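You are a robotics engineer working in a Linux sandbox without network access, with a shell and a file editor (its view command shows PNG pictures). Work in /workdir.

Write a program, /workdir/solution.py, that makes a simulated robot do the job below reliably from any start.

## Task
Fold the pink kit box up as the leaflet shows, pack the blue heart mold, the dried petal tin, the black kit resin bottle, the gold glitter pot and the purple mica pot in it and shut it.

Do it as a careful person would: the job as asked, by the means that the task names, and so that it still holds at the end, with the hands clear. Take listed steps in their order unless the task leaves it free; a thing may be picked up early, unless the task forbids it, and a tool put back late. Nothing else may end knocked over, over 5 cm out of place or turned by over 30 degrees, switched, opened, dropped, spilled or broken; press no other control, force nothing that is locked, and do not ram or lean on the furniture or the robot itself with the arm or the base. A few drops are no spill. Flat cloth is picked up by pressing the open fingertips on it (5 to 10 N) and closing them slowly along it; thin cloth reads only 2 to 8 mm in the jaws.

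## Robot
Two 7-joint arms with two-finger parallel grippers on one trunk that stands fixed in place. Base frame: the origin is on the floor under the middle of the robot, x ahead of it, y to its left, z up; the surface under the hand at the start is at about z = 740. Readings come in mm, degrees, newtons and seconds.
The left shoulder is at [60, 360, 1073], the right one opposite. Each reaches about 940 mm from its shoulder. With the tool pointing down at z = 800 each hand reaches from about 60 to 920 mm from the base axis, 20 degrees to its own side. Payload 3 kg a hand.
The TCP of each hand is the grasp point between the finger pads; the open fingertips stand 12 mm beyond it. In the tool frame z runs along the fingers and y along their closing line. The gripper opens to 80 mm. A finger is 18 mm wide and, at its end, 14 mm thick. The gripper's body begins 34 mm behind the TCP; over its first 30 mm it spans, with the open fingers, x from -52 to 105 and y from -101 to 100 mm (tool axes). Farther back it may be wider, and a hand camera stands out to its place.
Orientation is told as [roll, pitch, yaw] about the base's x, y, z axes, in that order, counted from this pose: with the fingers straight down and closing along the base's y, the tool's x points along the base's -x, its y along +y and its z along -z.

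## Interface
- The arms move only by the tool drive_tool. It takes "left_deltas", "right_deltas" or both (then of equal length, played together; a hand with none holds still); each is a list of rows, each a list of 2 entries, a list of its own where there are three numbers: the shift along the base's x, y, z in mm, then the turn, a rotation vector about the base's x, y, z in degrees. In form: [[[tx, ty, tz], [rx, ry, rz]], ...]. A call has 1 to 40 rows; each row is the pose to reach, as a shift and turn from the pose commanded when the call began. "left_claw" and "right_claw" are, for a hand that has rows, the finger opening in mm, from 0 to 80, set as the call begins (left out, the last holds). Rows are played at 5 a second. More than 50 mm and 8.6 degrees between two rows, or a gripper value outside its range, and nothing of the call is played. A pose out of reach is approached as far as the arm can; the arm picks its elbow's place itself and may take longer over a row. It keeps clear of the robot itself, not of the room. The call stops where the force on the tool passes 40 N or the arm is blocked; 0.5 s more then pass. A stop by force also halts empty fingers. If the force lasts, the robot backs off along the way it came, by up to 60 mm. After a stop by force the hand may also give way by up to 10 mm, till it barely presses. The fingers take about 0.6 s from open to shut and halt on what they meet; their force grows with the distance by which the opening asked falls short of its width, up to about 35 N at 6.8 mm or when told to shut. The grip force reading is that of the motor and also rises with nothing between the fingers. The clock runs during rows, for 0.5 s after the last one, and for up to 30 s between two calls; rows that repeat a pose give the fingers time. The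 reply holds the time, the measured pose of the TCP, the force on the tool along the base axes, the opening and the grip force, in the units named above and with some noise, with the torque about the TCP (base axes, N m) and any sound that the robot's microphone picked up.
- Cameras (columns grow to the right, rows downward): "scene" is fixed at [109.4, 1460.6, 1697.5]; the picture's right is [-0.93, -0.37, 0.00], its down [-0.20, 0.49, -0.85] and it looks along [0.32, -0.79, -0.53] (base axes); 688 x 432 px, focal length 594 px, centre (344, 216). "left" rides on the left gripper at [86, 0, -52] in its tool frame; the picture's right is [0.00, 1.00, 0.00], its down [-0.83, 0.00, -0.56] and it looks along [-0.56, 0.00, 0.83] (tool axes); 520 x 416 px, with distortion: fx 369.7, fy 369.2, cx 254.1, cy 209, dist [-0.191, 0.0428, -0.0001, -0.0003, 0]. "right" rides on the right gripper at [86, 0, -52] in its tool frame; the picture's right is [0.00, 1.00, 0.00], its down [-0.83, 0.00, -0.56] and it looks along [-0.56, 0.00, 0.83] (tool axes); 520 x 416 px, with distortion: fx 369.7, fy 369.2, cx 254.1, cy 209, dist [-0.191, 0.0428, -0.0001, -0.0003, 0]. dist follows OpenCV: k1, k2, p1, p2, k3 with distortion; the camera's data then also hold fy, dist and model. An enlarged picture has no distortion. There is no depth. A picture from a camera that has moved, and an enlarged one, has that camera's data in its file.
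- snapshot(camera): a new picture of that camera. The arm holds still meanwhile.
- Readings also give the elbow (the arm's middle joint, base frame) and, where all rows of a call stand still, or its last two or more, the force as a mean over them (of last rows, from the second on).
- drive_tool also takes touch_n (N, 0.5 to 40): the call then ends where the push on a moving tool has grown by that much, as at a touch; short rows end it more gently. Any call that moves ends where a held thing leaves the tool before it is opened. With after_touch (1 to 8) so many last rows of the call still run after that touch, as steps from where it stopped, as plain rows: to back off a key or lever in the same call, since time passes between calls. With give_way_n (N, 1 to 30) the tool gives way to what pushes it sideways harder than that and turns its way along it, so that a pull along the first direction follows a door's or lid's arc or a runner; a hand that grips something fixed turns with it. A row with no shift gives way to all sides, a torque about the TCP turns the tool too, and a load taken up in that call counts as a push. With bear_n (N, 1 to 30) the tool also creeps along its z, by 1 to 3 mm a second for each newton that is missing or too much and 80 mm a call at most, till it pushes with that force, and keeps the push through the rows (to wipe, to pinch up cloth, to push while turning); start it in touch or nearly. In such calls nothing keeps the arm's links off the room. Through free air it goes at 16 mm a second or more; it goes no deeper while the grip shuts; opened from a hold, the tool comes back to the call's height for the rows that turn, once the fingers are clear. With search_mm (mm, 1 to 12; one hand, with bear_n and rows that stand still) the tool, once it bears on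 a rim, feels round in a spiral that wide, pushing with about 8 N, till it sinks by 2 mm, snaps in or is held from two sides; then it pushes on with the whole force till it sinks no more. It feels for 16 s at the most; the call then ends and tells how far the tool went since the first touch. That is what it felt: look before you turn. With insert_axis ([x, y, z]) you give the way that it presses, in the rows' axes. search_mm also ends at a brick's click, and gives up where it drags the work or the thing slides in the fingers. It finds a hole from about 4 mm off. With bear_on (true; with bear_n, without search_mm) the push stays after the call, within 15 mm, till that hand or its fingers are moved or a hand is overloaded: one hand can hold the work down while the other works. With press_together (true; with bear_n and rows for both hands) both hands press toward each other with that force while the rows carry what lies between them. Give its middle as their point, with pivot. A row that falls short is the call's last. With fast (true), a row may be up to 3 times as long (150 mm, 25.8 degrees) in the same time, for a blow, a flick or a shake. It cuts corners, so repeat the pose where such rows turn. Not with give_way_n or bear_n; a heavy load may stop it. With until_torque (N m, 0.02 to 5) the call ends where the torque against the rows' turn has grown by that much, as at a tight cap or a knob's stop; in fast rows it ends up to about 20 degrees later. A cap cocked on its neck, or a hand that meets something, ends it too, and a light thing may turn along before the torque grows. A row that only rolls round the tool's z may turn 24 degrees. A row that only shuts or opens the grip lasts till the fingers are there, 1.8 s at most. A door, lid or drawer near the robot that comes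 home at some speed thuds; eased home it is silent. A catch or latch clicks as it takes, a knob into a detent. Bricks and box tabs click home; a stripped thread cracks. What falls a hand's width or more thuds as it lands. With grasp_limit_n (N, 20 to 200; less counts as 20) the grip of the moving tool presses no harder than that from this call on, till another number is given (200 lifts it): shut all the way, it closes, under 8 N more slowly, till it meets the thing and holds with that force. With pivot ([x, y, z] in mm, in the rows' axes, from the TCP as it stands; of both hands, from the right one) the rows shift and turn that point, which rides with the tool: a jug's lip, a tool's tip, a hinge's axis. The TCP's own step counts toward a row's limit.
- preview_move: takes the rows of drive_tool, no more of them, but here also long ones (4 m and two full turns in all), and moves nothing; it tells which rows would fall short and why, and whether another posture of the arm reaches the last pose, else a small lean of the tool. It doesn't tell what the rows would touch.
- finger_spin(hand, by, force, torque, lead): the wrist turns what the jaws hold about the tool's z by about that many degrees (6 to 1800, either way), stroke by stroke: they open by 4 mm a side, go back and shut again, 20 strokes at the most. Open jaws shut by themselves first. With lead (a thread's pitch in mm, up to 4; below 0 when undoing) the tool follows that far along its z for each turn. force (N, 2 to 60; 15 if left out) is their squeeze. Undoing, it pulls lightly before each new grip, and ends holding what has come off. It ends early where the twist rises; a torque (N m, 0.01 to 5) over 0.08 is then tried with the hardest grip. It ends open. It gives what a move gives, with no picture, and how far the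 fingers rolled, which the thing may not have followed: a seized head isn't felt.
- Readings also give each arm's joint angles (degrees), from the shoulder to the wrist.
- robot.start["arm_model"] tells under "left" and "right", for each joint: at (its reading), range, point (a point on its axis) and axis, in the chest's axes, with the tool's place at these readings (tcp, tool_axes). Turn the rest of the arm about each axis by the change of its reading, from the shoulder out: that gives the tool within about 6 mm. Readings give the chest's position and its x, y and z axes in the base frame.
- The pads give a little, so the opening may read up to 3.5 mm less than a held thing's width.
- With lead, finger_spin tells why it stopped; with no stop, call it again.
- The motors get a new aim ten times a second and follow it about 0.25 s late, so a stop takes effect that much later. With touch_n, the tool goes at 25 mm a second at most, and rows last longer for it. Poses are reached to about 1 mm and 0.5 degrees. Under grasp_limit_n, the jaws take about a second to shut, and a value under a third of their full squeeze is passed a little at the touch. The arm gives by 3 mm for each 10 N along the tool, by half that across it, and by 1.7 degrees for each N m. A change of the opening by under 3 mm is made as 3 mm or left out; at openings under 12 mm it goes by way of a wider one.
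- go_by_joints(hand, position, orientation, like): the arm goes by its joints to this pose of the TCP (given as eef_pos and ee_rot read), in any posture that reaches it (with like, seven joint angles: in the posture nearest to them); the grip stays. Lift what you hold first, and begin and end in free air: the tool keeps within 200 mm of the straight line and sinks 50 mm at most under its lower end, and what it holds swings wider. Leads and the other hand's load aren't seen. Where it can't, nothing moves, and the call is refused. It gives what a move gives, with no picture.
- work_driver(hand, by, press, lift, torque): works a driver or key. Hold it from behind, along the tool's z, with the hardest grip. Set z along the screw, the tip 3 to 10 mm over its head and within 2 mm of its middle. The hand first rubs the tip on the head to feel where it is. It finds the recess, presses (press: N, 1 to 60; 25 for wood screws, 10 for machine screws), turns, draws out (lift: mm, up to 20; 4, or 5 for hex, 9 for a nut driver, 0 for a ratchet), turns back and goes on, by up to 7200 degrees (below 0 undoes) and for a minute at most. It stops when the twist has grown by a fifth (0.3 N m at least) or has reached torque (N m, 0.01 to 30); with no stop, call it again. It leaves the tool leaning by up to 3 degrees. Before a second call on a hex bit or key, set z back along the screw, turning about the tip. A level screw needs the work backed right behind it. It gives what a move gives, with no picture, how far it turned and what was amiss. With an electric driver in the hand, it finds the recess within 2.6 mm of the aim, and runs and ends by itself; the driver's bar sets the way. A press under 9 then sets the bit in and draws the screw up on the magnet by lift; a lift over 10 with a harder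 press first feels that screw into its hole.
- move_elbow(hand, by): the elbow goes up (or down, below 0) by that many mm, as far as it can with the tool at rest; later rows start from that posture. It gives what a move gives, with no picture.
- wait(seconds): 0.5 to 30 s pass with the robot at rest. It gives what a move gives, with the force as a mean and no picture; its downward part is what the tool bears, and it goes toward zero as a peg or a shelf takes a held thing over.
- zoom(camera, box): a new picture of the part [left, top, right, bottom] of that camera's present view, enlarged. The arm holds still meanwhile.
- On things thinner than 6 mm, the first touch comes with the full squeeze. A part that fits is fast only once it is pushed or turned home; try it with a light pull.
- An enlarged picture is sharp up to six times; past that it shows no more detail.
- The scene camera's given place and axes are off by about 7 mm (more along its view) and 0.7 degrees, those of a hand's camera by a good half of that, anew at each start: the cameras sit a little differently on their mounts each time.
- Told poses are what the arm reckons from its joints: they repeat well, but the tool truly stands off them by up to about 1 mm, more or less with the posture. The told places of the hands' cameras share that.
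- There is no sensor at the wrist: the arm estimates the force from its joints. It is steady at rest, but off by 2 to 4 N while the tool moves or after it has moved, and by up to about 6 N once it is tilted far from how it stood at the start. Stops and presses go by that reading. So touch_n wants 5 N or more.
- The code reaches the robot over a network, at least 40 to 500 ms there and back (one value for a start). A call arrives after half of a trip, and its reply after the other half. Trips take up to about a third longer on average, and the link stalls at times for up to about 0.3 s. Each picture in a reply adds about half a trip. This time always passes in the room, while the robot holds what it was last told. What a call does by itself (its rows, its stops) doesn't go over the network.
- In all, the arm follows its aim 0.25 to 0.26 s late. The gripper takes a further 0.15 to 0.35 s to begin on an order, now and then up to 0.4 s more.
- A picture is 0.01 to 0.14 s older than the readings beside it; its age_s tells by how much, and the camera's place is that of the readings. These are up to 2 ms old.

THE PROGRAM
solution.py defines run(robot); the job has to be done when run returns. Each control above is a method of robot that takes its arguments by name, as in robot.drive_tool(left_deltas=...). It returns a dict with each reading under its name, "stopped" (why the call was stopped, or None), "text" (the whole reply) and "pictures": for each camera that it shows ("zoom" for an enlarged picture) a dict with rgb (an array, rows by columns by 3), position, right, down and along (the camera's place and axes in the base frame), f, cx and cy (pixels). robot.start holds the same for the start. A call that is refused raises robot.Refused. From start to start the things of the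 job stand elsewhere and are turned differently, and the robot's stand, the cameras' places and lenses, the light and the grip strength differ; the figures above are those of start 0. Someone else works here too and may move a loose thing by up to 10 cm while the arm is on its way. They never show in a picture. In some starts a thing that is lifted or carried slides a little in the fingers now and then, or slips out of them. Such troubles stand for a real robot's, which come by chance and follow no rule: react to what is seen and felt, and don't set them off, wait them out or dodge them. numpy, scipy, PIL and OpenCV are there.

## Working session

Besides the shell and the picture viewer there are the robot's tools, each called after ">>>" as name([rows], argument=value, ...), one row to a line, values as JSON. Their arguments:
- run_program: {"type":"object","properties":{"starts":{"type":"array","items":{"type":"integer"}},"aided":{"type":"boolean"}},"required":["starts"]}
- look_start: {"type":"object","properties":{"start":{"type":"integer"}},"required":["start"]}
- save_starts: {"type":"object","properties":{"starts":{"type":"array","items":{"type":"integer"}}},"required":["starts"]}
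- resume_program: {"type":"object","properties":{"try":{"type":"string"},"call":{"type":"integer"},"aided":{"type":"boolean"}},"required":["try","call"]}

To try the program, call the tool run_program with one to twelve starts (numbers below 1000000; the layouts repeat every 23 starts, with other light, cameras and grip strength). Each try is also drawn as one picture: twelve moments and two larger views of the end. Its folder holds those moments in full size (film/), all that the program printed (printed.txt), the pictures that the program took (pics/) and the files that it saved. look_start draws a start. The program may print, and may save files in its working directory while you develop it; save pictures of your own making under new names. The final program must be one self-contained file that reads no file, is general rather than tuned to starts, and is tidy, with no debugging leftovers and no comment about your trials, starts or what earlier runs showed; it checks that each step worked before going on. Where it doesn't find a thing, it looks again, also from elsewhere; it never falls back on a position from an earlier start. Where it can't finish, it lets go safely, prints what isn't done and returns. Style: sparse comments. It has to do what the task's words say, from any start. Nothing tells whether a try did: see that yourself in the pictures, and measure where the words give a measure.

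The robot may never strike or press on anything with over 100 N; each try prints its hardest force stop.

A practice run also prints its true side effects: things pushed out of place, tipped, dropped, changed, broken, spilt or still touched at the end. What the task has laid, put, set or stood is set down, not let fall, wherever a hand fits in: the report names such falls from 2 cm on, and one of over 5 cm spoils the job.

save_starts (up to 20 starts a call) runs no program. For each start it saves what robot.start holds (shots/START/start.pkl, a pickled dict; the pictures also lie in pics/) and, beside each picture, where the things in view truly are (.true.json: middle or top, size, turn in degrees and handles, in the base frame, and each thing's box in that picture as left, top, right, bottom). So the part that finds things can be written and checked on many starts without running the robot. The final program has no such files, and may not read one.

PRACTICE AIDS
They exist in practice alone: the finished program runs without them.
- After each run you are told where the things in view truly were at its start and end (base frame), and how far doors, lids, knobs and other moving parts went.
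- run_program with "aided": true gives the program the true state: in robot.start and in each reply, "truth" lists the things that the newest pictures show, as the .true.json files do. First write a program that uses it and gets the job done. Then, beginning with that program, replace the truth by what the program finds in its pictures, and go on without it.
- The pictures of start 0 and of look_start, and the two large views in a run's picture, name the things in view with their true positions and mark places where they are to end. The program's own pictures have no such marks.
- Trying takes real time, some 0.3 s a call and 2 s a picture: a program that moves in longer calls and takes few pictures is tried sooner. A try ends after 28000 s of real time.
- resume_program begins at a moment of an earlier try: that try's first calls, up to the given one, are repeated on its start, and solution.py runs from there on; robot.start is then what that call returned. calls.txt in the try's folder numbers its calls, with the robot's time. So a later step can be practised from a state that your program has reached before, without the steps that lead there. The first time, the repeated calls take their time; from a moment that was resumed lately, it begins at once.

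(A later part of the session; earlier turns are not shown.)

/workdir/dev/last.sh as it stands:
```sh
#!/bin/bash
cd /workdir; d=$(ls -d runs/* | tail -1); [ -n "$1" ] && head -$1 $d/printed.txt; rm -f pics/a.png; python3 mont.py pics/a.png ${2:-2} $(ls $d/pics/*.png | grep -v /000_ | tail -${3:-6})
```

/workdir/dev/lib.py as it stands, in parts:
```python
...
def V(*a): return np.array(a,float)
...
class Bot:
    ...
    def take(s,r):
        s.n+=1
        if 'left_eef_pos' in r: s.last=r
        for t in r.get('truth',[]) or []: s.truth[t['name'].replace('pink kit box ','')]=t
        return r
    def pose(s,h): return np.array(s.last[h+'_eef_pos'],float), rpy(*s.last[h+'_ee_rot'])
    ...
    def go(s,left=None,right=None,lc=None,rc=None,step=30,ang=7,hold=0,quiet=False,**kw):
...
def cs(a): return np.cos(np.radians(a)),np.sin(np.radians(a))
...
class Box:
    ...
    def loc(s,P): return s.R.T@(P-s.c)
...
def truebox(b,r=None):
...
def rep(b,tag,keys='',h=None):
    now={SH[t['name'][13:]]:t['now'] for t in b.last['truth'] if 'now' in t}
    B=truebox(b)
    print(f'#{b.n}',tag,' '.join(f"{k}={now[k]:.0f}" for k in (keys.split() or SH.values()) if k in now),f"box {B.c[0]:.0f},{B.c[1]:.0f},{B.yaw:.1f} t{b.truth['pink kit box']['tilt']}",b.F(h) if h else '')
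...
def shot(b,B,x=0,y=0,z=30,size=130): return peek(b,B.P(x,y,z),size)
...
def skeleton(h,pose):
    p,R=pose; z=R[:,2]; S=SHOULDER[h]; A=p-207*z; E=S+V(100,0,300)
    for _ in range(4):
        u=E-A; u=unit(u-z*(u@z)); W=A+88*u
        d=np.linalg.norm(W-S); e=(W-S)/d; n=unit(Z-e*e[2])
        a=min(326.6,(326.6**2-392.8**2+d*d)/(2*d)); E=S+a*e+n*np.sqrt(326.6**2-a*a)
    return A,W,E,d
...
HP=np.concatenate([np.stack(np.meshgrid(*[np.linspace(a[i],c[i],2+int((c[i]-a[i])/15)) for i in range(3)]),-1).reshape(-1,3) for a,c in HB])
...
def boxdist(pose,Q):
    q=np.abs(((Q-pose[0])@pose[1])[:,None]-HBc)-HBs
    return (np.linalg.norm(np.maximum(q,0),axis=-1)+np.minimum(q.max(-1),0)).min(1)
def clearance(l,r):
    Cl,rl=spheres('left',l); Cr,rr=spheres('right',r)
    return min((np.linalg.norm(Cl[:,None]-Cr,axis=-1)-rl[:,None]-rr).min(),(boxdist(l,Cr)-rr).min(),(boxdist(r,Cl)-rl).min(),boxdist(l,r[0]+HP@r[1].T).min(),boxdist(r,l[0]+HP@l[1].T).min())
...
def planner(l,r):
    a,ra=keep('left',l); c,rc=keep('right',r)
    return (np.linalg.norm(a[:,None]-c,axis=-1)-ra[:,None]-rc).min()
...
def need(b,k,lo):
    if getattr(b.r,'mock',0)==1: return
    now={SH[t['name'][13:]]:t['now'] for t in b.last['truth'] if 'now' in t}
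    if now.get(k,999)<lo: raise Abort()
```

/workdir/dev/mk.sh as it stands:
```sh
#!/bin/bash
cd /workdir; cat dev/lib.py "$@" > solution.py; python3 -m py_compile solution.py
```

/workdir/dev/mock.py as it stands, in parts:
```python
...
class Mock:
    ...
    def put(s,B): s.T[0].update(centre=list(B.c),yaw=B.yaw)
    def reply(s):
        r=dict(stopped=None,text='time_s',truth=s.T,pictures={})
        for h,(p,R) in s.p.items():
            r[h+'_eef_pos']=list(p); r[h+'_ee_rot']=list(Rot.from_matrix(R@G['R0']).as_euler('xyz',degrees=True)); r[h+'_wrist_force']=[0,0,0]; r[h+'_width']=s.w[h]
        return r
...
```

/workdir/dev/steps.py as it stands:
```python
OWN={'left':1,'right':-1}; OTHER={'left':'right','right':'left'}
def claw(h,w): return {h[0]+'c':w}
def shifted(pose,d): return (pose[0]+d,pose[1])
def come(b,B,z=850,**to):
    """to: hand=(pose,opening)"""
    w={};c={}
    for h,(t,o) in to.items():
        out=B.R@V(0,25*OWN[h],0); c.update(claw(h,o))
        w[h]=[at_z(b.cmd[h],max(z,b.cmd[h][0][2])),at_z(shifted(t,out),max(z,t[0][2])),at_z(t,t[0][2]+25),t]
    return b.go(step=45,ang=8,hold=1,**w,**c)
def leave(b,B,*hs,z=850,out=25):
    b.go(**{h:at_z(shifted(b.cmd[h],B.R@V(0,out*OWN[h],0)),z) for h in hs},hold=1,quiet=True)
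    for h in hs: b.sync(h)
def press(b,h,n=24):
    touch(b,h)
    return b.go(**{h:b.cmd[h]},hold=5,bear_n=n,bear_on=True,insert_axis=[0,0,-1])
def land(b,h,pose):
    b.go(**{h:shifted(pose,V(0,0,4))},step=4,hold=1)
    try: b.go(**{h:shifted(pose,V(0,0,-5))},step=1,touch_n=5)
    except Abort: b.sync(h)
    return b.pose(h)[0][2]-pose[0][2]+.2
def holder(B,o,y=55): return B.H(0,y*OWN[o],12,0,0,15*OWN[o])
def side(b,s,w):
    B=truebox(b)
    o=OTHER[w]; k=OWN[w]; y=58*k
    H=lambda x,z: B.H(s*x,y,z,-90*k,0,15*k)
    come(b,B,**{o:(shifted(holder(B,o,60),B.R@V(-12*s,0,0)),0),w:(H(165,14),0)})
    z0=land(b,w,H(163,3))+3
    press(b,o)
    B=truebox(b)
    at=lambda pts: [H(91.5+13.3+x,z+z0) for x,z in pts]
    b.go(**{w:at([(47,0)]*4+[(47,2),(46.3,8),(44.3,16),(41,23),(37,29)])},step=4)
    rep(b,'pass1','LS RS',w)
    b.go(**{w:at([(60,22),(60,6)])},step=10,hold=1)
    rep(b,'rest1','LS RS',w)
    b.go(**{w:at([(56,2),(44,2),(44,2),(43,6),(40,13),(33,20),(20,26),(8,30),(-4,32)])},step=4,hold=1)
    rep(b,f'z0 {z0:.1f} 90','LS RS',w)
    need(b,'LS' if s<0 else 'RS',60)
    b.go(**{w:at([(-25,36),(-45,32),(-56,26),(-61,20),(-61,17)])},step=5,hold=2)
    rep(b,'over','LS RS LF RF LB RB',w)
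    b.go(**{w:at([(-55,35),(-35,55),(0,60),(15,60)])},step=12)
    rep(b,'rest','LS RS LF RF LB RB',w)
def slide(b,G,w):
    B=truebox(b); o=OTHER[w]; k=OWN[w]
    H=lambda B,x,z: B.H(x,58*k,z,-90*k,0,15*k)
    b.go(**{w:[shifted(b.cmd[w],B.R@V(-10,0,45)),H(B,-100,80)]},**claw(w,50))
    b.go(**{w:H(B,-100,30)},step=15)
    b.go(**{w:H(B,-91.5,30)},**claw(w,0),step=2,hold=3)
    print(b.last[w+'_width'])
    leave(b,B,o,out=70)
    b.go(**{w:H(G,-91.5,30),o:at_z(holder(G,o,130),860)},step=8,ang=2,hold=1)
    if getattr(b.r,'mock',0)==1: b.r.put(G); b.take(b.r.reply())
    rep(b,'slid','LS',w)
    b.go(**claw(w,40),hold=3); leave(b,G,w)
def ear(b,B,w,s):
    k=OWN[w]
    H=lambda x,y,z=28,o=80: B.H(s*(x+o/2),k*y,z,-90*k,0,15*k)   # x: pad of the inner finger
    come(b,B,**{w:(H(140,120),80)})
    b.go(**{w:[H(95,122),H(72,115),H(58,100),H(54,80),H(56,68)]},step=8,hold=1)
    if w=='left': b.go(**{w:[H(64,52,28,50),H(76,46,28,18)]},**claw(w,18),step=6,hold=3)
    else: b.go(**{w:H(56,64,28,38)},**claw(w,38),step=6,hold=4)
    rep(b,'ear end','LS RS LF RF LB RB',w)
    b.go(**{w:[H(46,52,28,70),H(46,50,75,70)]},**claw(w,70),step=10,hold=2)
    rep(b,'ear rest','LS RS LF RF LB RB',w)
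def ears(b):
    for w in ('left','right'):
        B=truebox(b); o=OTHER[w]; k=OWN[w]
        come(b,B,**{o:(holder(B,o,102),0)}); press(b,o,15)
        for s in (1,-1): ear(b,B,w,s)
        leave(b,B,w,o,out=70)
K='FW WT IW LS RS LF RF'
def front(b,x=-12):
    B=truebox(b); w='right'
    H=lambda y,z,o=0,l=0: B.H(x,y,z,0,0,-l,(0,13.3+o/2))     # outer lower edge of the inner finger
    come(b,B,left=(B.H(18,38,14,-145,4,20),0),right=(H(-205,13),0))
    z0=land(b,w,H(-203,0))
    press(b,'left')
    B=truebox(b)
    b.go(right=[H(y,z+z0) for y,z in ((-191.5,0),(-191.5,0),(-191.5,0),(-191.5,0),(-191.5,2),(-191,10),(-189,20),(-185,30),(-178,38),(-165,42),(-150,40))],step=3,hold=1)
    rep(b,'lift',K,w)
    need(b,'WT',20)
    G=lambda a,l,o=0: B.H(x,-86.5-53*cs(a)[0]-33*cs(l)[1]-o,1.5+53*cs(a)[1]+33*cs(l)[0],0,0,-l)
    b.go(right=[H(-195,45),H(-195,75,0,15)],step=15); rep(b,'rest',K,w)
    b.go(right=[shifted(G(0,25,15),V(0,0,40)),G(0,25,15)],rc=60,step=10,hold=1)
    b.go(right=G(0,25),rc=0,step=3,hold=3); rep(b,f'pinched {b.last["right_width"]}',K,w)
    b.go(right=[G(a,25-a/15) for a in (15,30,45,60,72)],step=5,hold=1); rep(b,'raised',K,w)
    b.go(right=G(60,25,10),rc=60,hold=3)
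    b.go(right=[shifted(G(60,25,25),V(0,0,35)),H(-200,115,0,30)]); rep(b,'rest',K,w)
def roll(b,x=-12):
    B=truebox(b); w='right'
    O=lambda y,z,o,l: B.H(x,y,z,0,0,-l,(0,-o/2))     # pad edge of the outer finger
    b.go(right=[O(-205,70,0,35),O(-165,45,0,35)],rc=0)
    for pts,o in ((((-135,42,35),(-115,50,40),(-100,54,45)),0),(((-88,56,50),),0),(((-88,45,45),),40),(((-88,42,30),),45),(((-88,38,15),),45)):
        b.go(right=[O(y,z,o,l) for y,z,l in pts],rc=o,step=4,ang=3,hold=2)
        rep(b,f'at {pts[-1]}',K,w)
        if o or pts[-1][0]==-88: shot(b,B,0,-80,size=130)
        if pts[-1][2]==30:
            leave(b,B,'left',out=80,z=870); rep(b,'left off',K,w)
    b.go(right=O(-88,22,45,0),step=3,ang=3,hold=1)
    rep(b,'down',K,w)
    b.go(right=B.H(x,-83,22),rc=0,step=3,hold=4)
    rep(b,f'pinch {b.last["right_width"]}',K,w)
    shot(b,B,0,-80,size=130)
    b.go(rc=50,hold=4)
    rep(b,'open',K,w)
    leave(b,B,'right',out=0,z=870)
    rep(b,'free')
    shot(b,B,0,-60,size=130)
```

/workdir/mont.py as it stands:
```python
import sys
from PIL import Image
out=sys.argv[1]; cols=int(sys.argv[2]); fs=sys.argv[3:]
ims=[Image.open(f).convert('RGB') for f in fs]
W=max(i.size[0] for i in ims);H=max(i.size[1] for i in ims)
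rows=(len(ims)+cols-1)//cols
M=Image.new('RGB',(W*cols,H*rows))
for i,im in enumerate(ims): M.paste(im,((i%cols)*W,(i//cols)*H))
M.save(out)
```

>>> resume_program(try="030_start5", call=25, aided=true)

```text
start 5: the program ran to its end; ended at 81 s after 10 calls; force stops 0; side effects: kit box is still touched; picture: runs/031_start5/film.png
truly, at the start (base frame, mm): pink kit box middle [640.0, 183.0, 741.0], turned -6.0 degrees; blue heart mold middle [793.0, -162.0, 757.0], turned -76.0 degrees; pink kit box inside top [640.0, 184.0, 743.0], turned -6.0 degrees; dried petal tin middle [671.0, -206.0, 757.0], turned -68.0 degrees; black kit resin bottle middle [760.0, -84.0, 758.0], turned -67.0 degrees; gold glitter pot middle [675.0, -114.0, 759.0], turned -61.0 degrees; purple mica pot middle [597.0, -148.0, 759.0], turned -79.0 degrees; pink kit box left side middle [522.0, 196.0, 741.0], turned to 0.0 degrees (shut 90.0, open 0.0); pink kit box left front ear middle [510.0, 84.0, 741.0], turned to -0.0 degrees (shut 90.0, open 0.0); pink kit box left back ear middle [535.0, 307.0, 741.0], turned to 0.0 degrees (shut 90.0, open 0.0); pink kit box front wall middle [627.0, 70.0, 741.0], turned to -0.0 degrees (shut 90.0, open 0.0); pink kit box wall top middle [624.0, 40.0, 741.0], turned to -0.0 degrees (shut 90.0, open 0.0); pink kit box back wall middle [652.0, 295.0, 741.0], turned to -0.0 degrees (shut 90.0, open 0.0); pink kit box inner wall middle [621.0, 11.0, 741.0], turned to -0.0 degrees (shut 90.0, open 0.0); pink kit box right side middle [757.0, 170.0, 741.0], turned to 0.0 degrees (shut 90.0, open 0.0); pink kit box right front ear middle [745.0, 58.0, 741.0], turned to -0.0 degrees (shut 90.0, open 0.0)
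truly, at the end (base frame, mm): pink kit box middle [591.0, 220.0, 741.0], turned -4.0 degrees; blue heart mold middle [793.0, -162.0, 757.0], turned -76.0 degrees; pink kit box inside top [591.0, 222.0, 743.0], turned -4.0 degrees; black kit resin bottle middle [760.0, -84.0, 758.0], turned -67.0 degrees; gold glitter pot middle [675.0, -114.0, 759.0], turned -61.0 degrees; pink kit box front wall middle [583.0, 107.0, 742.0], turned to 0.1 degrees (shut 90.0, open 0.0); pink kit box right back ear middle [708.0, 317.0, 769.0], turned to -39.5 degrees (shut 90.0, open 0.0); pink kit box right side middle [681.0, 213.0, 768.0], turned to 92.4 degrees (shut 90.0, open 0.0); pink kit box wall top middle [580.0, 77.0, 742.0], turned to -0.0 degrees (shut 90.0, open 0.0); pink kit box left front ear middle [480.0, 116.0, 766.0], turned to -8.8 degrees (shut 90.0, open 0.0); pink kit box left side middle [493.0, 228.0, 767.0], turned to 75.3 degrees (shut 90.0, open 0.0); pink kit box inner wall middle [578.0, 48.0, 742.0], turned to -0.0 degrees (shut 90.0, open 0.0); pink kit box right front ear middle [692.0, 106.0, 769.0], turned to -39.6 degrees (shut 90.0, open 0.0); pink kit box back wall middle [600.0, 333.0, 742.0], turned to 0.1 degrees (shut 90.0, open 0.0); pink kit box right lid wing middle [716.0, 436.0, 742.0], turned to 0.0 degrees (shut 90.0, open 0.0); pink kit box left back ear middle [498.0, 340.0, 766.0], turned to -8.7 degrees (shut 90.0, open 0.0)
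truly, parts that move: pink kit box left side turns from 90 (shut) to 0 (open) degrees: 0 at the start, 0 to 145.6 on the way, 75.3 at the end; pink kit box left front ear turns from 90 (shut) to 0 (open) degrees: -0 at the start, -24 to 0.4 on the way, -8.8 at the end; pink kit box left back ear turns from 90 (shut) to 0 (open) degrees: 0 at the start, -24 to 0 on the way, -8.7 at the end; pink kit box front wall turns from 90 (shut) to 0 (open) degrees: -0 at the start, -0 to 1 on the way, 0.1 at the end; pink kit box wall top turns from 90 (shut) to 0 (open) degrees: -0 at the start, -0 to -0 on the way, -0 at the end; pink kit box back wall turns from 90 (shut) to 0 (open) degrees: -0 at the start, -0.1 to 0.2 on the way, 0.1 at the end; pink kit box inner wall turns from 90 (shut) to 0 (open) degrees: -0 at the start, -0 to -0 on the way, -0 at the end; pink kit box right side turns from 90 (shut) to 0 (open) degrees: 0 at the start, 0 to 160.9 on the way, 92.4 at the end
#1 135 [-0.7 -0.5 -3.5] RS=134 RF=-0 RB=-0 FW=0 BW=0 box 592,220,-4.8 t0 [ 5.3 -1.7 -0.2]
#2 145 [ 0.8 -0.3 -0.8] RS=139 RF=-9 RB=-9 FW=0 BW=0 box 591,220,-4.6 t0 [ 6.8 -2.2  3.2]
#3 155 [ 2.  -0.5  2.3] RS=144 RF=-21 RB=-21 FW=0 BW=0 box 591,220,-4.2 t0 [ 6.5 -4.3  9.3]
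#5 165 [ 2.  -0.6  5. ] RS=151 RF=-41 RB=-41 FW=0 BW=0 box 591,220,-4.2 t0 [ 4.4 -4.5 14.7]
#6 172 [ 0.8 -0.5  4.1] RS=160 RF=-74 RB=-74 FW=0 BW=0 box 591,220,-4.2 t0 [ 0.7 -2.3 14.1]
#7 178 [ 0.9 -0.4  7.7] RS=161 RF=-78 RB=-78 FW=0 BW=0 box 591,220,-4.2 t0 [-0.8 -3.3 21.9]
#9 rest RS=92 RF=-40 RB=-40 FW=0 BW=0 box 591,220,-4.2 t0 [-0.5 -1.6 -1.3]
```

```bash
cd /workdir; bash dev/last.sh "" 2 2
```

```text
(no output)
```

View /workdir/pics/a.png

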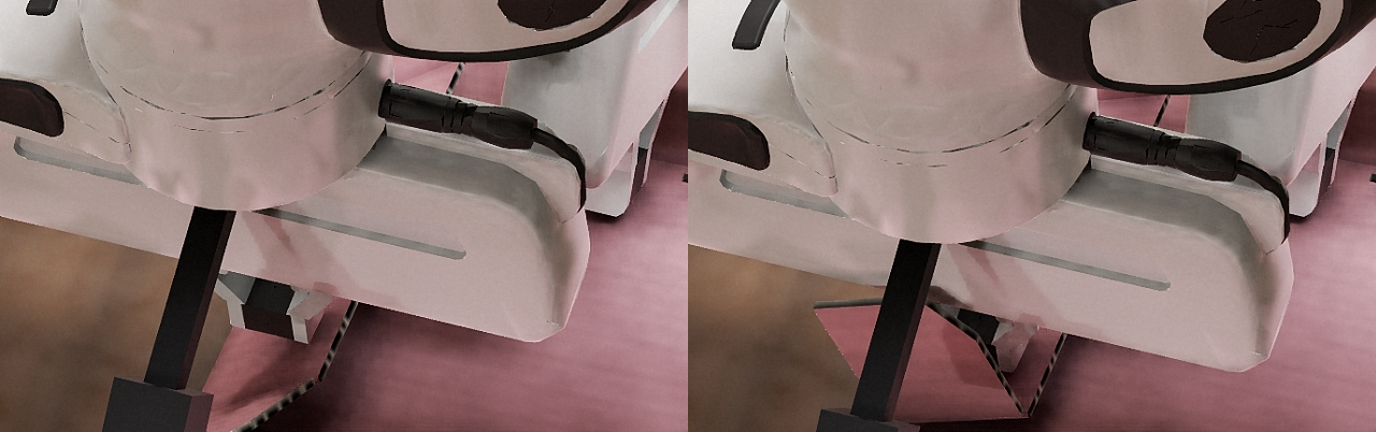

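```bash
cd /workdir
python3 - <<'E'
s=open('dev/steps.py').read()
a=s.index("    at=lambda pts: [H(91.5+13.3+x"); c=s.index("def slide")
s=s[:a]+'''    at=lambda pts: [H(91.5+13.3+x,z+z0) for x,z in pts]
    A=lambda t,r=46: (r*cs(t)[0]+1.5*cs(t)[1]-3,1.5+r*cs(t)[1]-1.5*cs(t)[0])
    b.go(**{w:at([(45,0)]*4+[(45,2),(44.3,8),(42.3,16),(39,23),(35,29)])},step=4)
    rep(b,'pass1','LS RS',w)
    b.go(**{w:at([(60,22),(60,6)])},step=10,hold=1)
    rep(b,'rest1','LS RS',w)
    b.go(**{w:at([(56,2),(43,2),(43,2),(42,6),(39,13),(33,21),(22,30),(8,38)]+[A(t) for t in (90,105,120,135)])},step=4,hold=1)
    rep(b,f'z0 {z0:.1f} 135','LS RS',w)
    need(b,'LS' if s<0 else 'RS',60)
    b.go(**{w:at([A(t) for t in (145,155,165,173)])},step=4,hold=3)
    rep(b,'over','LS RS LF RF LB RB',w)
    b.go(**{w:at([A(t) for t in (160,140,120,100)]+[(10,62)])},step=12,hold=1)
    rep(b,'rest','LS RS LF RF LB RB',w)
'''+s[c:]
a=s.index("def ear("); c=s.index("K='FW")
s=s[:a]+'''def ear(b,B,w,s):
    k=OWN[w]; o=42
    H=lambda x,y,z=22: B.H(s*(x+o/2),k*y,z,-90*k,0,15*k)   # x: pad of the inner finger
    come(b,B,**{w:(H(155,108),o)})
    b.go(**{w:[H(130,114),H(100,122),H(75,116),H(58,102),H(53,88),H(53,70),H(53,56)]},step=8,hold=2)
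    rep(b,'ear end','LS RS LF RF LB RB',w)
    b.go(**{w:[H(53,80),H(53,95,40),H(53,105,70)]},step=12,hold=1)
    rep(b,'ear rest','LS RS LF RF LB RB',w)
def ears(b):
    for w in ('left','right'):
        B=truebox(b); o=OTHER[w]; k=OWN[w]
        come(b,B,**{o:(holder(B,o,102),0)}); press(b,o,24)
        for s in (1,-1): ear(b,B,w,s)
        leave(b,B,w,o,out=70)
'''+s[c:]
open('dev/steps.py','w').write(s)
E
cat > dev/e1.py <<'E'
def main(b):
    w='left' if truebox(b).yaw<5 else 'right'
    side(b,-1,w)
    slide(b,Box((595,215),-8),w)
    side(b,1,'left')
    B=truebox(b); leave(b,B,'left','right')
    ears(b); rep(b,'done')
    shot(b,B,size=160)
E
bash dev/mk.sh dev/steps.py dev/e1.py; python3 dev/mock.py 5 1
```

```text
(no output)
```

>>> run_program(starts=[5], aided=true)

```text
start 5: the program ran to its end; ended at 140 s after 49 calls; force stops 0; side effects: none; picture: runs/032_start5/film.png
truly, at the start (base frame, mm): pink kit box middle [640.0, 183.0, 741.0], turned -6.0 degrees; blue heart mold middle [793.0, -162.0, 757.0], turned -76.0 degrees; pink kit box inside top [640.0, 184.0, 743.0], turned -6.0 degrees; dried petal tin middle [671.0, -206.0, 757.0], turned -68.0 degrees; black kit resin bottle middle [760.0, -84.0, 758.0], turned -67.0 degrees; gold glitter pot middle [675.0, -114.0, 759.0], turned -61.0 degrees; purple mica pot middle [597.0, -148.0, 759.0], turned -79.0 degrees; pink kit box left side middle [522.0, 196.0, 741.0], turned to 0.0 degrees (shut 90.0, open 0.0); pink kit box left front ear middle [510.0, 84.0, 741.0], turned to -0.0 degrees (shut 90.0, open 0.0); pink kit box left back ear middle [535.0, 307.0, 741.0], turned to 0.0 degrees (shut 90.0, open 0.0); pink kit box front wall middle [627.0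, 70.0, 741.0], turned to -0.0 degrees (shut 90.0, open 0.0); pink kit box wall top middle [624.0, 40.0, 741.0], turned to -0.0 degrees (shut 90.0, open 0.0); pink kit box back wall middle [652.0, 295.0, 741.0], turned to -0.0 degrees (shut 90.0, open 0.0); pink kit box inner wall middle [621.0, 11.0, 741.0], turned to -0.0 degrees (shut 90.0, open 0.0); pink kit box right side middle [757.0, 170.0, 741.0], turned to 0.0 degrees (shut 90.0, open 0.0); pink kit box right front ear middle [745.0, 58.0, 741.0], turned to -0.0 degrees (shut 90.0, open 0.0)
truly, at the end (base frame, mm): pink kit box middle [593.0, 212.0, 742.0], turned -7.0 degrees; blue heart mold middle [793.0, -162.0, 757.0], turned -76.0 degrees; pink kit box inside top [593.0, 213.0, 743.0], turned -7.0 degrees; black kit resin bottle middle [760.0, -84.0, 758.0], turned -67.0 degrees; gold glitter pot middle [675.0, -114.0, 759.0], turned -61.0 degrees; pink kit box lid middle [618.0, 431.0, 741.0], turned to 0.0 degrees (shut 90.0, open 0.0); pink kit box back wall middle [606.0, 324.0, 742.0], turned to -0.0 degrees (shut 90.0, open 0.0); pink kit box left front ear middle [514.0, 126.0, 772.0], turned to 69.1 degrees (shut 90.0, open 0.0); pink kit box right back ear middle [671.0, 297.0, 771.0], turned to 69.3 degrees (shut 90.0, open 0.0); pink kit box left back ear middle [536.0, 312.0, 772.0], turned to 70.4 degrees (shut 90.0, open 0.0); pink kit box inner wall middle [573.0, 40.0, 742.0], turned to -0.0 degrees (shut 90.0, open 0.0); pink kit box wall top middle [577.0, 69.0, 742.0], turned to 0.6 degrees (shut 90.0, open 0.0); pink kit box front wall middle [580.0, 99.0, 742.0], turned to 0.0 degrees (shut 90.0, open 0.0); pink kit box right lid wing middle [726.0, 422.0, 742.0], turned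 to 0.1 degrees (shut 90.0, open 0.0); pink kit box left lid wing middle [512.0, 447.0, 742.0], turned to 0.1 degrees (shut 90.0, open 0.0); pink kit box lid flap middle [630.0, 534.0, 742.0], turned to 0.0 degrees (shut 90.0, open 0.0)
truly, parts that move: pink kit box left side turns from 90 (shut) to 0 (open) degrees: 0 at the start, 0 to 158.6 on the way, 81.4 at the end; pink kit box left front ear turns from 90 (shut) to 0 (open) degrees: -0 at the start, -68.3 to 134.2 on the way, 69.1 at the end; pink kit box left back ear turns from 90 (shut) to 0 (open) degrees: 0 at the start, -68.3 to 137 on the way, 70.4 at the end; pink kit box front wall turns from 90 (shut) to 0 (open) degrees: -0 at the start, -0.1 to 1 on the way, 0 at the end; pink kit box wall top turns from 90 (shut) to 0 (open) degrees: -0 at the start, -0 to 0.6 on the way, 0.6 at the end; pink kit box back wall turns from 90 (shut) to 0 (open) degrees: -0 at the start, -0.7 to 0.1 on the way, -0 at the end; pink kit box inner wall turns from 90 (shut) to 0 (open) degrees: -0 at the start, -0 to -0 on the way, -0 at the end; pink kit box right side turns from 90 (shut) to 0 (open) degrees: 0 at the start, 0 to 154.3 on the way, 82.5 at the end
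#6 pass1 LS=30 RS=0 box 645,183,-7.2 t0 [-6.3  2.3 -2.6]
#7 rest1 LS=9 RS=0 box 645,183,-7.2 t0 [ 0.1 -0.5 -0.9]
#8 z0 2.8 135 LS=125 RS=0 box 648,183,-8.1 t0 [-1.2 -2.4  3.6]
#9 over LS=159 RS=0 LF=-68 RF=1 LB=-68 box 648,183,-8.1 t0 [ 0.7 -3.1 12.8]
#10 rest LS=82 RS=0 LF=-32 RF=1 LB=-32 box 648,183,-8.1 t0 [-0.1  0.2 -1.2]
2.4
#15 slid LS=90 box 595,215,-8.0 t0 [ 0.  -1.4  0.7]
#23 pass1 LS=82 RS=36 box 594,217,-6.7 t0 [ 7.1  3.3 -2. ]
#24 rest1 LS=82 RS=12 box 594,217,-6.7 t0 [ 0.6 -1.2  0.1]
#25 z0 2.8 135 LS=82 RS=128 box 593,218,-5.9 t0 [ 3.2 -1.3 -0.1]
   !! off ['left'] [array([ 1.2, -0.4, 10.1])]
#26 over LS=82 RS=154 LF=-32 RF=-53 RB=-53 box 593,219,-5.9 t0 [-5.3 -1.3 18.5]
   !! off ['left'] [array([ -1.5,   0.2, -10.1])]
#27 rest LS=82 RS=83 LF=-32 RF=-32 RB=-32 box 593,219,-5.9 t0 [-0.4 -1.4 -0.6]
#33 ear end LS=82 RS=86 LF=-32 RF=-32 RB=135 box 591,216,-5.2 t0 [-1.2 -1.7 -2. ]
#34 ear rest LS=82 RS=82 LF=-32 RF=-32 RB=70 box 591,217,-5.1 t0 [-0.4 -0.5 -1.3]
#36 ear end LS=81 RS=82 LF=-32 RF=-32 LB=137 box 596,216,-6.3 t0 [-0.1 -0.9 -0.3]
#37 ear rest LS=80 RS=82 LF=-32 RF=-32 LB=71 box 596,216,-6.6 t0 [-0.3 -1.8 -1.1]
#43 ear end RS=88 RF=133 LB=70 RB=69 box 593,208,-6.8 t0 [ 0.1 -2.7 -0.9]
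#44 ear rest RS=82 RF=68 LB=70 RB=69 box 593,208,-6.8 t0 [-0.4 -0.5 -1.3]
#46 ear end LS=88 LF=134 LB=70 RB=69 box 593,208,-6.7 t0 [-1.1 -2.1 -0.2]
#47 ear rest LS=81 LF=69 LB=70 RB=69 box 593,208,-6.7 t0 [-1.2 -0.2 -1.8]
#48 done LF=69 LB=70 RB=69 FW=0 WT=1 IW=-0 BW=-0 LID=0 RW=0 box 593,212,-7.0 t0
```

```bash
cd /workdir; cat t7.py; cat > t8.py <<'E'
exec(open('dev/lib.py').read())
import itertools
B=Box((593,212),-7)
def boxclear(pose):
    Q=np.array([B.loc(p) for p in pose[0]+HP[HP[:,2]<-30]@pose[1].T])
    side=np.hypot(np.maximum(np.abs(np.abs(Q[:,0])-95)-6,0),np.maximum(np.abs(Q[:,1])-86,0))
    ear=np.hypot(np.maximum(np.abs(np.abs(Q[:,0])-63)-32,0),np.maximum(np.abs(Q[:,1]-95)-12,0))
    d=np.minimum(side,ear)
    return min(np.hypot(d,np.maximum(Q[:,2]-57,0)).min(),Q[:,2].min()-3)
out=[]
for xr in (-12,-35):
  rs=[B.H(xr,-83,20),B.H(xr,-70,20),B.H(xr,-70,45,0,0,-25),B.H(xr,-95,87,0,0,-20),B.H(xr,-205,0)]
  for x,y,yaw,lx,ly in itertools.product((10,20,30),(40,50),(-180,-165,-150,-135),(0,5,10),(12,16,20)):
    l=B.H(x,y,6,yaw,lx,ly)
    c=min(clearance(l,r) for r in rs); p=min(planner(l,r) for r in rs); k=boxclear(l)
    out.append((min(c,p-4,k+6),c,p,k,skeleton('left',l)[3],xr,x,y,yaw,lx,ly))
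out.sort(reverse=True)
for o in out[:8]+[o for o in out if o[5]==-12][:4]+[o for o in out if o[7]==40][:4]: print(np.round(o))
E
python3 t8.py
```

```text
import runpy,numpy as np
globals().update(runpy.run_path('dev/lib.py'))
from scipy.optimize import differential_evolution
B=Box((595,215),-8)
Q=[]
for a in (68,90):
    for s in (1,-1):
        c,sn=cs(a); top=V(91.5+52*c,0,1.5+52*sn); n=V(-sn,0,c)
        for y in np.arange(-83,84,12): Q.append(B.P(s*top[0],y,top[2]))
        for t in np.arange(0,61,8):
            p=top+n*t-V(c,0,sn)*max(0,t-41)*.5; Q.append(B.P(s*p[0],83,p[2]))
Q=np.array(Q)
def score(q,x,lean,full=False):
    L=B.H(q[0],q[1],5,q[2],q[3],q[4])
    P=[B.H(x,y,z,0,lean[0],lean[1]) for y,z in ((-90,62),(-90,25),(-83,24))]
    hp=(L[0]+HP@L[1].T); low=hp[HP[:,2]<-33][:,2].min()-743
    v=[min(clearance(L,r) for r in P),min(planner(L,r) for r in P)-8,boxdist(L,Q).min()+8,low+2]
    return v if full else -min(v)
for x,lean in ((-15,(-10,-15)),(-15,(-20,-15)),(-15,(0,-25)),(-35,(0,-15))):
    s=differential_evolution(score,[(-50,50),(20,45),(-200,30),(-35,35),(-10,35)],args=(x,lean),maxiter=25,popsize=8,seed=0,polish=False)
    print(x,lean,s.x,np.array(score(s.x,x,lean,True)))
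[   6.   17.   13.    0.  541.  -35.   30.   50. -150.   10.   20.]
[   6.   16.   13.    0.  541.  -35.   30.   50. -135.   10.   20.]
[   6.   15.   13.    0.  541.  -35.   30.   50. -165.   10.   20.]
[   6.   14.   13.    0.  541.  -35.   30.   50. -180.   10.   20.]
[   6.   11.   10.    0.  531.  -35.   20.   50. -165.   10.   20.]
[   6.   10.   10.    0.  531.  -35.   20.   50. -135.   10.   20.]
[   6.    9.   10.    0.  531.  -35.   20.   50. -150.   10.   20.]
[   4.    4.   10.    0.  531.  -35.   20.   50. -180.   10.   20.]
[   3.    9.    7.    0.  541.  -12.   30.   50. -165.   10.   20.]
[   1.    1.    6.    0.  531.  -12.   20.   50. -165.   10.   20.]
[   1.    1.    7.    0.  541.  -12.   30.   50. -135.   10.   20.]
[   1.    1.    5.    0.  522.  -12.   10.   50. -150.   10.   20.]
[  -0.   13.    4.    0.  541.  -35.   30.   40. -180.   10.   20.]
[  -0.   11.    4.    0.  541.  -35.   30.   40. -150.   10.   20.]
[  -0.   10.    4.    0.  541.  -35.   30.   40. -165.   10.   20.]
[  -0.    9.    4.    0.  541.  -35.   30.   40. -135.   10.   20.]
```

```bash
cd /workdir; python3 - <<'E'
s=open('t8.py').read()
s=s[:s.index('out=[]')]+'''out=[]
for xr,yr in ((-35,0),(-50,0),(35,180),(50,180)):
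  rs=[B.H(xr,-83,20,yr),B.H(xr,-70,20,yr),B.H(xr,-70,45,yr,0,-25),B.H(xr,-95,87,yr,0,-20)]
  g=-np.sign(xr)
  for x,y,yaw,lx,ly in itertools.product((0,10),(62,),(-180,-165,-195) if g>0 else (0,15,-15),(-5,0,5,10),(0,6,12)):
    l=B.H(x*g,y,4,yaw,lx*g,ly)
    c=min(clearance(l,r) for r in rs); p=min(planner(l,r) for r in rs); k=boxclear(l)
    out.append((min(c,p-4,k+8),c,p,k,skeleton('left',l)[3],xr,x*g,y,yaw,lx*g,ly))
out.sort(reverse=True)
for xr in (-35,-50,35,50):
  for o in [o for o in out if o[5]==xr][:3]: print(np.round(o))
'''
open('t8.py','w').write(s)
E
python3 t8.py
```

```text
[ -11.    9.   -7.    0.  519.  -35.   10.   62. -165.   10.   12.]
[ -11.   -5.   -7.    0.  519.  -35.   10.   62. -180.   10.   12.]
[ -12.    0.   -8.    0.  510.  -35.    0.   62. -165.   10.   12.]
[  -8.   15.   -4.    0.  519.  -50.   10.   62. -165.   10.   12.]
[  -8.    8.   -4.    0.  519.  -50.   10.   62. -180.   10.   12.]
[  -9.   -9.   -4.    0.  519.  -50.   10.   62. -195.   10.   12.]
[  8.  14.  13.   0. 441.  35. -10.  62. -15. -10.  12.]
[  7.   7.  12.   0. 435.  35. -10.  62. -15. -10.   6.]
[  7.   7.  13.   0. 441.  35. -10.  62.   0. -10.  12.]
[  8.  20.  15.   0. 441.  50. -10.  62.   0. -10.  12.]
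[  8.  17.  16.   0. 435.  50. -10.  62.   0. -10.   6.]
[  8.  15.  15.   0. 441.  50. -10.  62. -15. -10.  12.]
```

```bash
cd /workdir; cat > t7.py <<'E'
import runpy,numpy as np
globals().update(runpy.run_path('dev/lib.py'))
from scipy.optimize import differential_evolution
B=Box((595,215),-8)
Q=[]
for a in (80,90):
  for e in (68,80):
    for s in (1,-1):
        c,sn=cs(a); top=V(91.5+52*c,0,1.5+52*sn); n=V(-sn,0,c)
        for y in np.arange(-83,84,12): Q.append(B.P(s*top[0],y,top[2]))
        for t in np.arange(0,61,8):
            p=top+n*t*cs(e)[1]-V(c,0,sn)*max(0,t-41)*.5; Q.append(B.P(s*p[0],83+t*cs(e)[0],p[2]))
Q=np.array(Q)
def score(q,x,lean,yr,full=False):
    L=B.H(q[0],q[1],5,q[2],q[3],q[4])
    P=[B.H(x,y,z,yr,lean[0],l) for y,z,l in ((-70,45,-25),(-70,22,lean[1]),(-83,22,lean[1]),(-95,87,-20))]
    hp=(L[0]+HP@L[1].T); low=hp[HP[:,2]<-33][:,2].min()-743
    v=[min(clearance(L,r) for r in P),min(planner(L,r) for r in P)-8,boxdist(L,Q).min()+6,low+2]
    return v if full else -min(v)
for x,lean,yr in ((-15,(0,-15),0),(-30,(0,-15),0),(15,(0,-15),180),(30,(0,-15),180),(20,(0,-15),0)):
    s=differential_evolution(score,[(-40,40),(30,62),(-200,30),(-25,25),(-10,25)],args=(x,lean,yr),maxiter=18,popsize=8,seed=0,polish=False)
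    print(x,lean,yr,s.x,np.array(score(s.x,x,lean,yr,True)))
E
time python3 t7.py
```

```text
-15 (0, -15) 0 [-25.   53.4 -40.9   2.7  21.3] [ 8.8 25.2  9.4 11.8]
-30 (0, -15) 0 [   4.7   60.4 -151.4    5.6   19.4] [28.1 18.1 13.4 17.5]
15 (0, -15) 180 [-13.8  56.3 -31.8  -1.8  18.5] [18.  39.1 14.2 18. ]
30 (0, -15) 180 [-19.6  56.9 -28.1   6.9  14. ] [16.4 40.4 15.7 21. ]
20 (0, -15) 0 [-21.8  54.1 -30.5   3.3  11.8] [13.4 37.3 13.4 27.1]
real	0m44.260s
user	0m39.730s
sys	0m4.411s
```

```bash
cd /workdir; python3 - <<'E'
s=open('dev/steps.py').read()
a=s.index("K='FW")
s=s[:a]+'''K='FW WT IW LS RS LF RF'
def front(b,x=20):
    B=truebox(b); w='right'
    H=lambda y,z,o=0,l=0: B.H(x,y,z,0,0,-l,(0,13.3+o/2))     # outer lower edge of the inner finger
    come(b,B,left=(B.H(-21,55,14,-31,3,14),0),right=(H(-206,13),0))
    z0=land(b,w,H(-204,0))
    press(b,'left')
    b.go(right=[H(y,z+z0) for y,z in ((-190,0),(-190,0),(-190,0),(-190,0),(-190,2),(-189.5,10),(-188,20),(-184,30),(-177,38),(-165,42),(-150,40))],step=3,hold=1)
    rep(b,'lift',K,w)
    need(b,'WT',20)
    B=truebox(b)
    G=lambda a,l,o=0: B.H(x,-86.5-53*cs(a)[0]-33*cs(l)[1]-o,1.5+53*cs(a)[1]+33*cs(l)[0],0,0,-l)
    b.go(right=[H(-195,45),H(-195,75,0,15)],step=15); rep(b,'rest',K,w)
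    b.go(right=[shifted(G(0,25,15),V(0,0,40)),G(0,25,15)],rc=60,step=10,hold=1)
    b.go(right=G(0,25),rc=0,step=3,hold=3); rep(b,f'pinched {b.last["right_width"]}',K,w)
    b.go(right=[G(a,25-a/6) for a in (15,30,45,60,72,82)],step=5,hold=1); rep(b,'raised',K,w)
    b.go(right=G(65,25,10),rc=60,hold=3)
    b.go(right=[shifted(G(60,25,25),V(0,0,35)),H(-200,115,0,30)]); rep(b,'rest',K,w)
def roll(b,x=20,o=36):
    B=truebox(b); w='right'
    Q=lambda u,z,l,o=o: B.H(x,u-86.5,z,0,0,-l,(0,o/2))     # pad edge of the inner finger
    P=lambda a,r=76: Q(-r*cs(a)[0]-11,r*cs(a)[1]-6,33)
    b.go(right=[Q(-110,80,33),Q(-95,42,33),P(37)],rc=o)
    for pts in ([P(45),P(55),P(65)],[P(75),P(85),P(95)],[Q(10,66,32),Q(22,61,31)],[Q(29,55,30)],[Q(30,45,26)],[Q(31,36,22)],[Q(33,27,16)]):
        b.go(right=pts,step=4,ang=3,hold=2)
        rep(b,'roll',K,w)
        need(b,'FW',40)
    leave(b,B,'left',out=80,z=870); rep(b,'left off',K,w)
    shot(b,B,0,-80,size=130)
    b.go(right=Q(34,22,0),step=3,ang=3,hold=1)
    rep(b,'down',K,w)
    b.go(right=B.H(x,-83,22),rc=0,step=3,hold=4)
    rep(b,f'pinch {b.last["right_width"]}',K,w)
    shot(b,B,0,-80,size=130)
    b.go(rc=40,hold=4)
    rep(b,'open',K,w)
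    leave(b,B,'right',out=0,z=870)
    rep(b,'free')
    shot(b,B,0,-60,size=130)
'''
open('dev/steps.py','w').write(s)
E
cat > dev/e3.py <<'E'
def main(b):
    front(b); roll(b)
E
cat dev/e2m.py; cat > dev/e3m.py <<'E'
def main(b):
    b.r.put(Box((595,215),-8)); b.take(b.r.reply())
    front(b); roll(b)
E
bash dev/mk.sh dev/steps.py dev/e3m.py; python3 dev/mock.py 5; bash dev/mk.sh dev/steps.py dev/e3.py
```

```text
def main(b):
    b.r.put(Box((595,215),-8)); b.take(b.r.reply())
    front(b)
```

>>> resume_program(try="032_start5", call=48, aided=true)

```text
start 5: the program ran to its end; ended at 191 s after 19 calls; force stops 1, the hardest at 43 N; side effects: kit box is still touched; kit box inner is still touched; picture: runs/033_start5/film.png
truly, at the start (base frame, mm): pink kit box middle [640.0, 183.0, 741.0], turned -6.0 degrees; blue heart mold middle [793.0, -162.0, 757.0], turned -76.0 degrees; pink kit box inside top [640.0, 184.0, 743.0], turned -6.0 degrees; dried petal tin middle [671.0, -206.0, 757.0], turned -68.0 degrees; black kit resin bottle middle [760.0, -84.0, 758.0], turned -67.0 degrees; gold glitter pot middle [675.0, -114.0, 759.0], turned -61.0 degrees; purple mica pot middle [597.0, -148.0, 759.0], turned -79.0 degrees; pink kit box left side middle [522.0, 196.0, 741.0], turned to 0.0 degrees (shut 90.0, open 0.0); pink kit box left front ear middle [510.0, 84.0, 741.0], turned to -0.0 degrees (shut 90.0, open 0.0); pink kit box left back ear middle [535.0, 307.0, 741.0], turned to 0.0 degrees (shut 90.0, open 0.0); pink kit box front wall middle [627.0, 70.0, 741.0], turned to -0.0 degrees (shut 90.0, open 0.0); pink kit box wall top middle [624.0, 40.0, 741.0], turned to -0.0 degrees (shut 90.0, open 0.0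); pink kit box back wall middle [652.0, 295.0, 741.0], turned to -0.0 degrees (shut 90.0, open 0.0); pink kit box inner wall middle [621.0, 11.0, 741.0], turned to -0.0 degrees (shut 90.0, open 0.0); pink kit box right side middle [757.0, 170.0, 741.0], turned to 0.0 degrees (shut 90.0, open 0.0); pink kit box right front ear middle [745.0, 58.0, 741.0], turned to -0.0 degrees (shut 90.0, open 0.0)
truly, at the end (base frame, mm): pink kit box middle [598.0, 214.0, 741.0], turned -6.0 degrees; blue heart mold middle [793.0, -162.0, 757.0], turned -76.0 degrees; pink kit box inside top [599.0, 215.0, 743.0], turned -6.0 degrees; black kit resin bottle middle [760.0, -84.0, 758.0], turned -67.0 degrees; gold glitter pot middle [675.0, -114.0, 759.0], turned -61.0 degrees; pink kit box wall top middle [591.0, 144.0, 794.0], turned to 49.0 degrees (shut 90.0, open 0.0); pink kit box front wall middle [590.0, 134.0, 767.0], turned to 104.5 degrees (shut 90.0, open 0.0); pink kit box inner wall middle [594.0, 171.0, 806.0], turned to 4.4 degrees (shut 90.0, open 0.0); pink kit box back wall middle [610.0, 326.0, 742.0], turned to 0.1 degrees (shut 90.0, open 0.0); pink kit box left back ear middle [532.0, 314.0, 777.0], turned to 70.3 degrees (shut 90.0, open 0.0); pink kit box right front ear middle [676.0, 144.0, 774.0], turned to 138.2 degrees (shut 90.0, open 0.0); pink kit box left side middle [497.0, 225.0, 766.0], turned to 65.7 degrees (shut 90.0, open 0.0); pink kit box right back ear middle [685.0, 298.0, 777.0], turned to 69.2 degrees (shut 90.0, open 0.0); pink kit box left front ear middle [508.0, 162.0, 774.0], turned to 138.2 degrees (shut 90.0, open 0.0); pink kit box right side middle [700.0, 203.0, 766.0], turned to 65.8 degrees (shut 90.0, open 0.0); pink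 kit box lid middle [622.0, 434.0, 742.0], turned to -0.1 degrees (shut 90.0, open 0.0)
truly, parts that move: pink kit box left side turns from 90 (shut) to 0 (open) degrees: 0 at the start, 0 to 158.6 on the way, 65.7 at the end; pink kit box left front ear turns from 90 (shut) to 0 (open) degrees: -0 at the start, -68.3 to 144.9 on the way, 138.2 at the end; pink kit box left back ear turns from 90 (shut) to 0 (open) degrees: 0 at the start, -68.3 to 137 on the way, 70.3 at the end; pink kit box front wall turns from 90 (shut) to 0 (open) degrees: -0 at the start, -0.1 to 105.3 on the way, 104.5 at the end; pink kit box wall top turns from 90 (shut) to 0 (open) degrees: -0 at the start, -0 to 64.4 on the way, 49 at the end; pink kit box back wall turns from 90 (shut) to 0 (open) degrees: -0 at the start, -0.7 to 0.4 on the way, 0.1 at the end; pink kit box inner wall turns from 90 (shut) to 0 (open) degrees: -0 at the start, -8 to 14.1 on the way, 4.4 at the end; pink kit box right side turns from 90 (shut) to 0 (open) degrees: 0 at the start, 0 to 154.3 on the way, 65.8 at the end
#6 lift FW=-0 WT=64 IW=14 LS=81 LF=69 RF=68 box 596,213,-6.2 t0 [ 0.3 -5.7  4. ]
#7 rest FW=0 WT=30 IW=3 LS=81 RS=82 RF=68 box 596,213,-6.2 t0 [ 0.1 -1.4  0. ]
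#9 pinched 2.4 FW=2 WT=54 IW=10 LS=81 LF=69 RF=68 box 596,212,-6.4 t0 [-1.5 -6.4  1.1]
#10 raised FW=80 WT=8 IW=-8 LS=73 LF=86 RF=86 box 596,212,-6.4 t0 [ 1.2 -5.7 -1.3]
#12 rest FW=37 WT=24 IW=0 LS=73 RS=73 RF=68 box 596,212,-6.3 t0 [-1.4 -0.3 -0.4]
#14 roll FW=57 WT=31 IW=1 LS=71 LF=76 RF=76 box 596,212,-6.4 t0 [-0.6 -1.8 -1.5]
#15 roll FW=85 WT=36 IW=2 LS=71 LF=90 RF=90 box 596,212,-6.2 t0 [-2.1 -4.  -1.1]
#16 roll FW=98 WT=52 IW=5 LS=72 LF=123 RF=124 box 596,212,-6.2 t0 [-1.8 -7.3  3.7]
#17 roll FW=103 WT=56 IW=3 LS=70 LF=141 RF=144 box 596,212,-6.2 t0 [ -4.8 -10.2  10.4]
   !! off ['right'] [array([ 1. , -1.6, 13.5])]
#18 roll FW=105 WT=58 IW=-4 LS=67 LF=145 RF=147 box 596,212,-6.2 t0 [ -9.9 -13.9  25.4]
   !! stopped in row 3 (right hand): the force on the tool passed its limit at 43 N (the readings are from after the stop); the commanded pose is now the measured one
abort l:[585.3 273.4 757.4] [-14.7  -5.3 -37.1] F[0.6 1.5 4.4] w0.0 r:[610.4 132.  803.5] [26.9 -0.6 -5.9] F[-1.3 -3.4  4.2] w35.7
```

```bash
cd /workdir
python3 - <<'E'
s=open('dev/steps.py').read()
s=s.replace('''H(53,70),H(53,56)]},step=8,hold=2)
''','''H(53,70),H(53,56)]},step=8,hold=1)
    b.go(**{w:B.H(s*84,k*56,22,-90*k,0,15*k)},**claw(w,19),step=6,hold=3)
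''').replace('''    b.go(**{w:[H(53,80),H(53,95,40),H(53,105,70)]},step=12,hold=1)''','''    b.go(**{w:[H(53,56),H(53,80),H(53,90,40),H(53,95,70)]},**claw(w,o),step=12,hold=1)''')
a=s.index("K='FW")
s=s[:a]+'''K='FW WT IW LS RS LF RF'
def front(b,x=20):
    B=truebox(b); w='right'
    H=lambda y,z,l=0: B.H(x,y,z,0,0,-l,(0,13.3))     # outer lower edge of the inner finger
    come(b,B,left=(B.H(-21,55,14,-31,3,14),0),right=(H(-206,13),0))
    z0=land(b,w,H(-204,0))
    press(b,'left')
    A=lambda t,l,r=46: H(-139.5-r*cs(t)[0]-1.5*cs(t)[1]+3,1.5+r*cs(t)[1]-1.5*cs(t)[0],l)
    b.go(right=[H(y,z+z0) for y,z in ((-190,0),(-190,0),(-190,0),(-190,0),(-190,2),(-189.5,10),(-188,20),(-184,30),(-177,38),(-165,42),(-150,45))],step=3)
    b.go(right=[A(90,5),A(110,10),A(130,14),A(145,15)],step=4,hold=2)
    rep(b,'over',K,w)
    need(b,'WT',20)
    B=truebox(b)
    G=lambda a,l,o=0: B.H(x,-86.5-53*cs(a)[0]-33*cs(l)[1]-o,1.5+53*cs(a)[1]+33*cs(l)[0],0,0,-l)
    b.go(right=[A(120,12,50),A(100,10,55),H(-150,70,10)],step=12,hold=1); rep(b,'rest',K,w)
    b.go(right=[shifted(G(0,10),V(0,0,35)),G(0,10)],rc=60,step=10,hold=1)
    b.go(right=G(0,10),rc=0,step=3,hold=3); rep(b,f'pinched {b.last["right_width"]}',K,w)
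    b.go(right=[G(a,10-a/5) for a in (15,30,40,50)],step=5,hold=1); rep(b,'raised',K,w)
def roll(b,x=20):
    B=truebox(b); w='right'
    O=lambda u,z,l,o: B.H(x,u-86.5,z,0,0,-l,(0,-o/2))     # pad edge of the outer finger
    P=lambda a,r=44: O(-r*cs(a)[0],1.5+r*cs(a)[1],38,80)
    b.go(right=[O(-80,60,10,80),O(-75,25,38,80),O(-62,13,38,80)],rc=80,step=12,hold=1); rep(b,'rest',K,w)
    for pts,o in (([O(-44,13,38,80),P(25),P(40)],80),([P(55),P(70),P(80),P(85)],80),([O(-3.5,45,38,42)],42),([O(-3.5,33,35,42)],42),([O(-3,26,28,36)],36),([O(-2.5,22,20,30)],30),([O(-2,20,15,24)],24)):
        b.go(right=pts,rc=o,step=4 if o==80 else 8,ang=3,hold=2)
        rep(b,f'roll {o}',K,w)
        need(b,'FW',30)
    leave(b,B,'left',out=80,z=870); rep(b,'left off',K,w)
    shot(b,B,0,-80,size=130)
    b.go(right=O(-2,22,0,24),step=3,ang=3,hold=1)
    rep(b,'down',K,w)
    b.go(right=B.H(x,-83,22),rc=0,step=3,hold=4)
    rep(b,f'pinch {b.last["right_width"]}',K,w)
    shot(b,B,0,-80,size=130)
    b.go(rc=40,hold=4)
    rep(b,'open',K,w)
    leave(b,B,'right',out=0,z=870)
    rep(b,'free')
    shot(b,B,0,-60,size=130)
'''
open('dev/steps.py','w').write(s)
E
cat > dev/e3.py <<'E'
def main(b):
    if getattr(b.r,'mock',0)==1: b.r.put(Box((595,215),-8)); b.take(b.r.reply())
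    B=truebox(b); leave(b,B,'left','right')
    ears(b); front(b); roll(b)
E
bash dev/mk.sh dev/steps.py dev/e3.py; python3 dev/mock.py 5
```

```text
5    ?? clearance -15 row 12/14 planner -6 reach 590 ['come:183', 'ears:241', 'main:286']
5    ?? clearance -15 row 0/7 planner -6 reach 594 ['touch:118', 'press:188', 'ears:241']
5    ?? clearance -14 row 0/6 planner -5 reach 592 ['press:189', 'ears:241', 'main:286']
5    ?? clearance -18 row 2/18 planner -5 reach 652 ['come:183', 'ear:232', 'ears:242']
```

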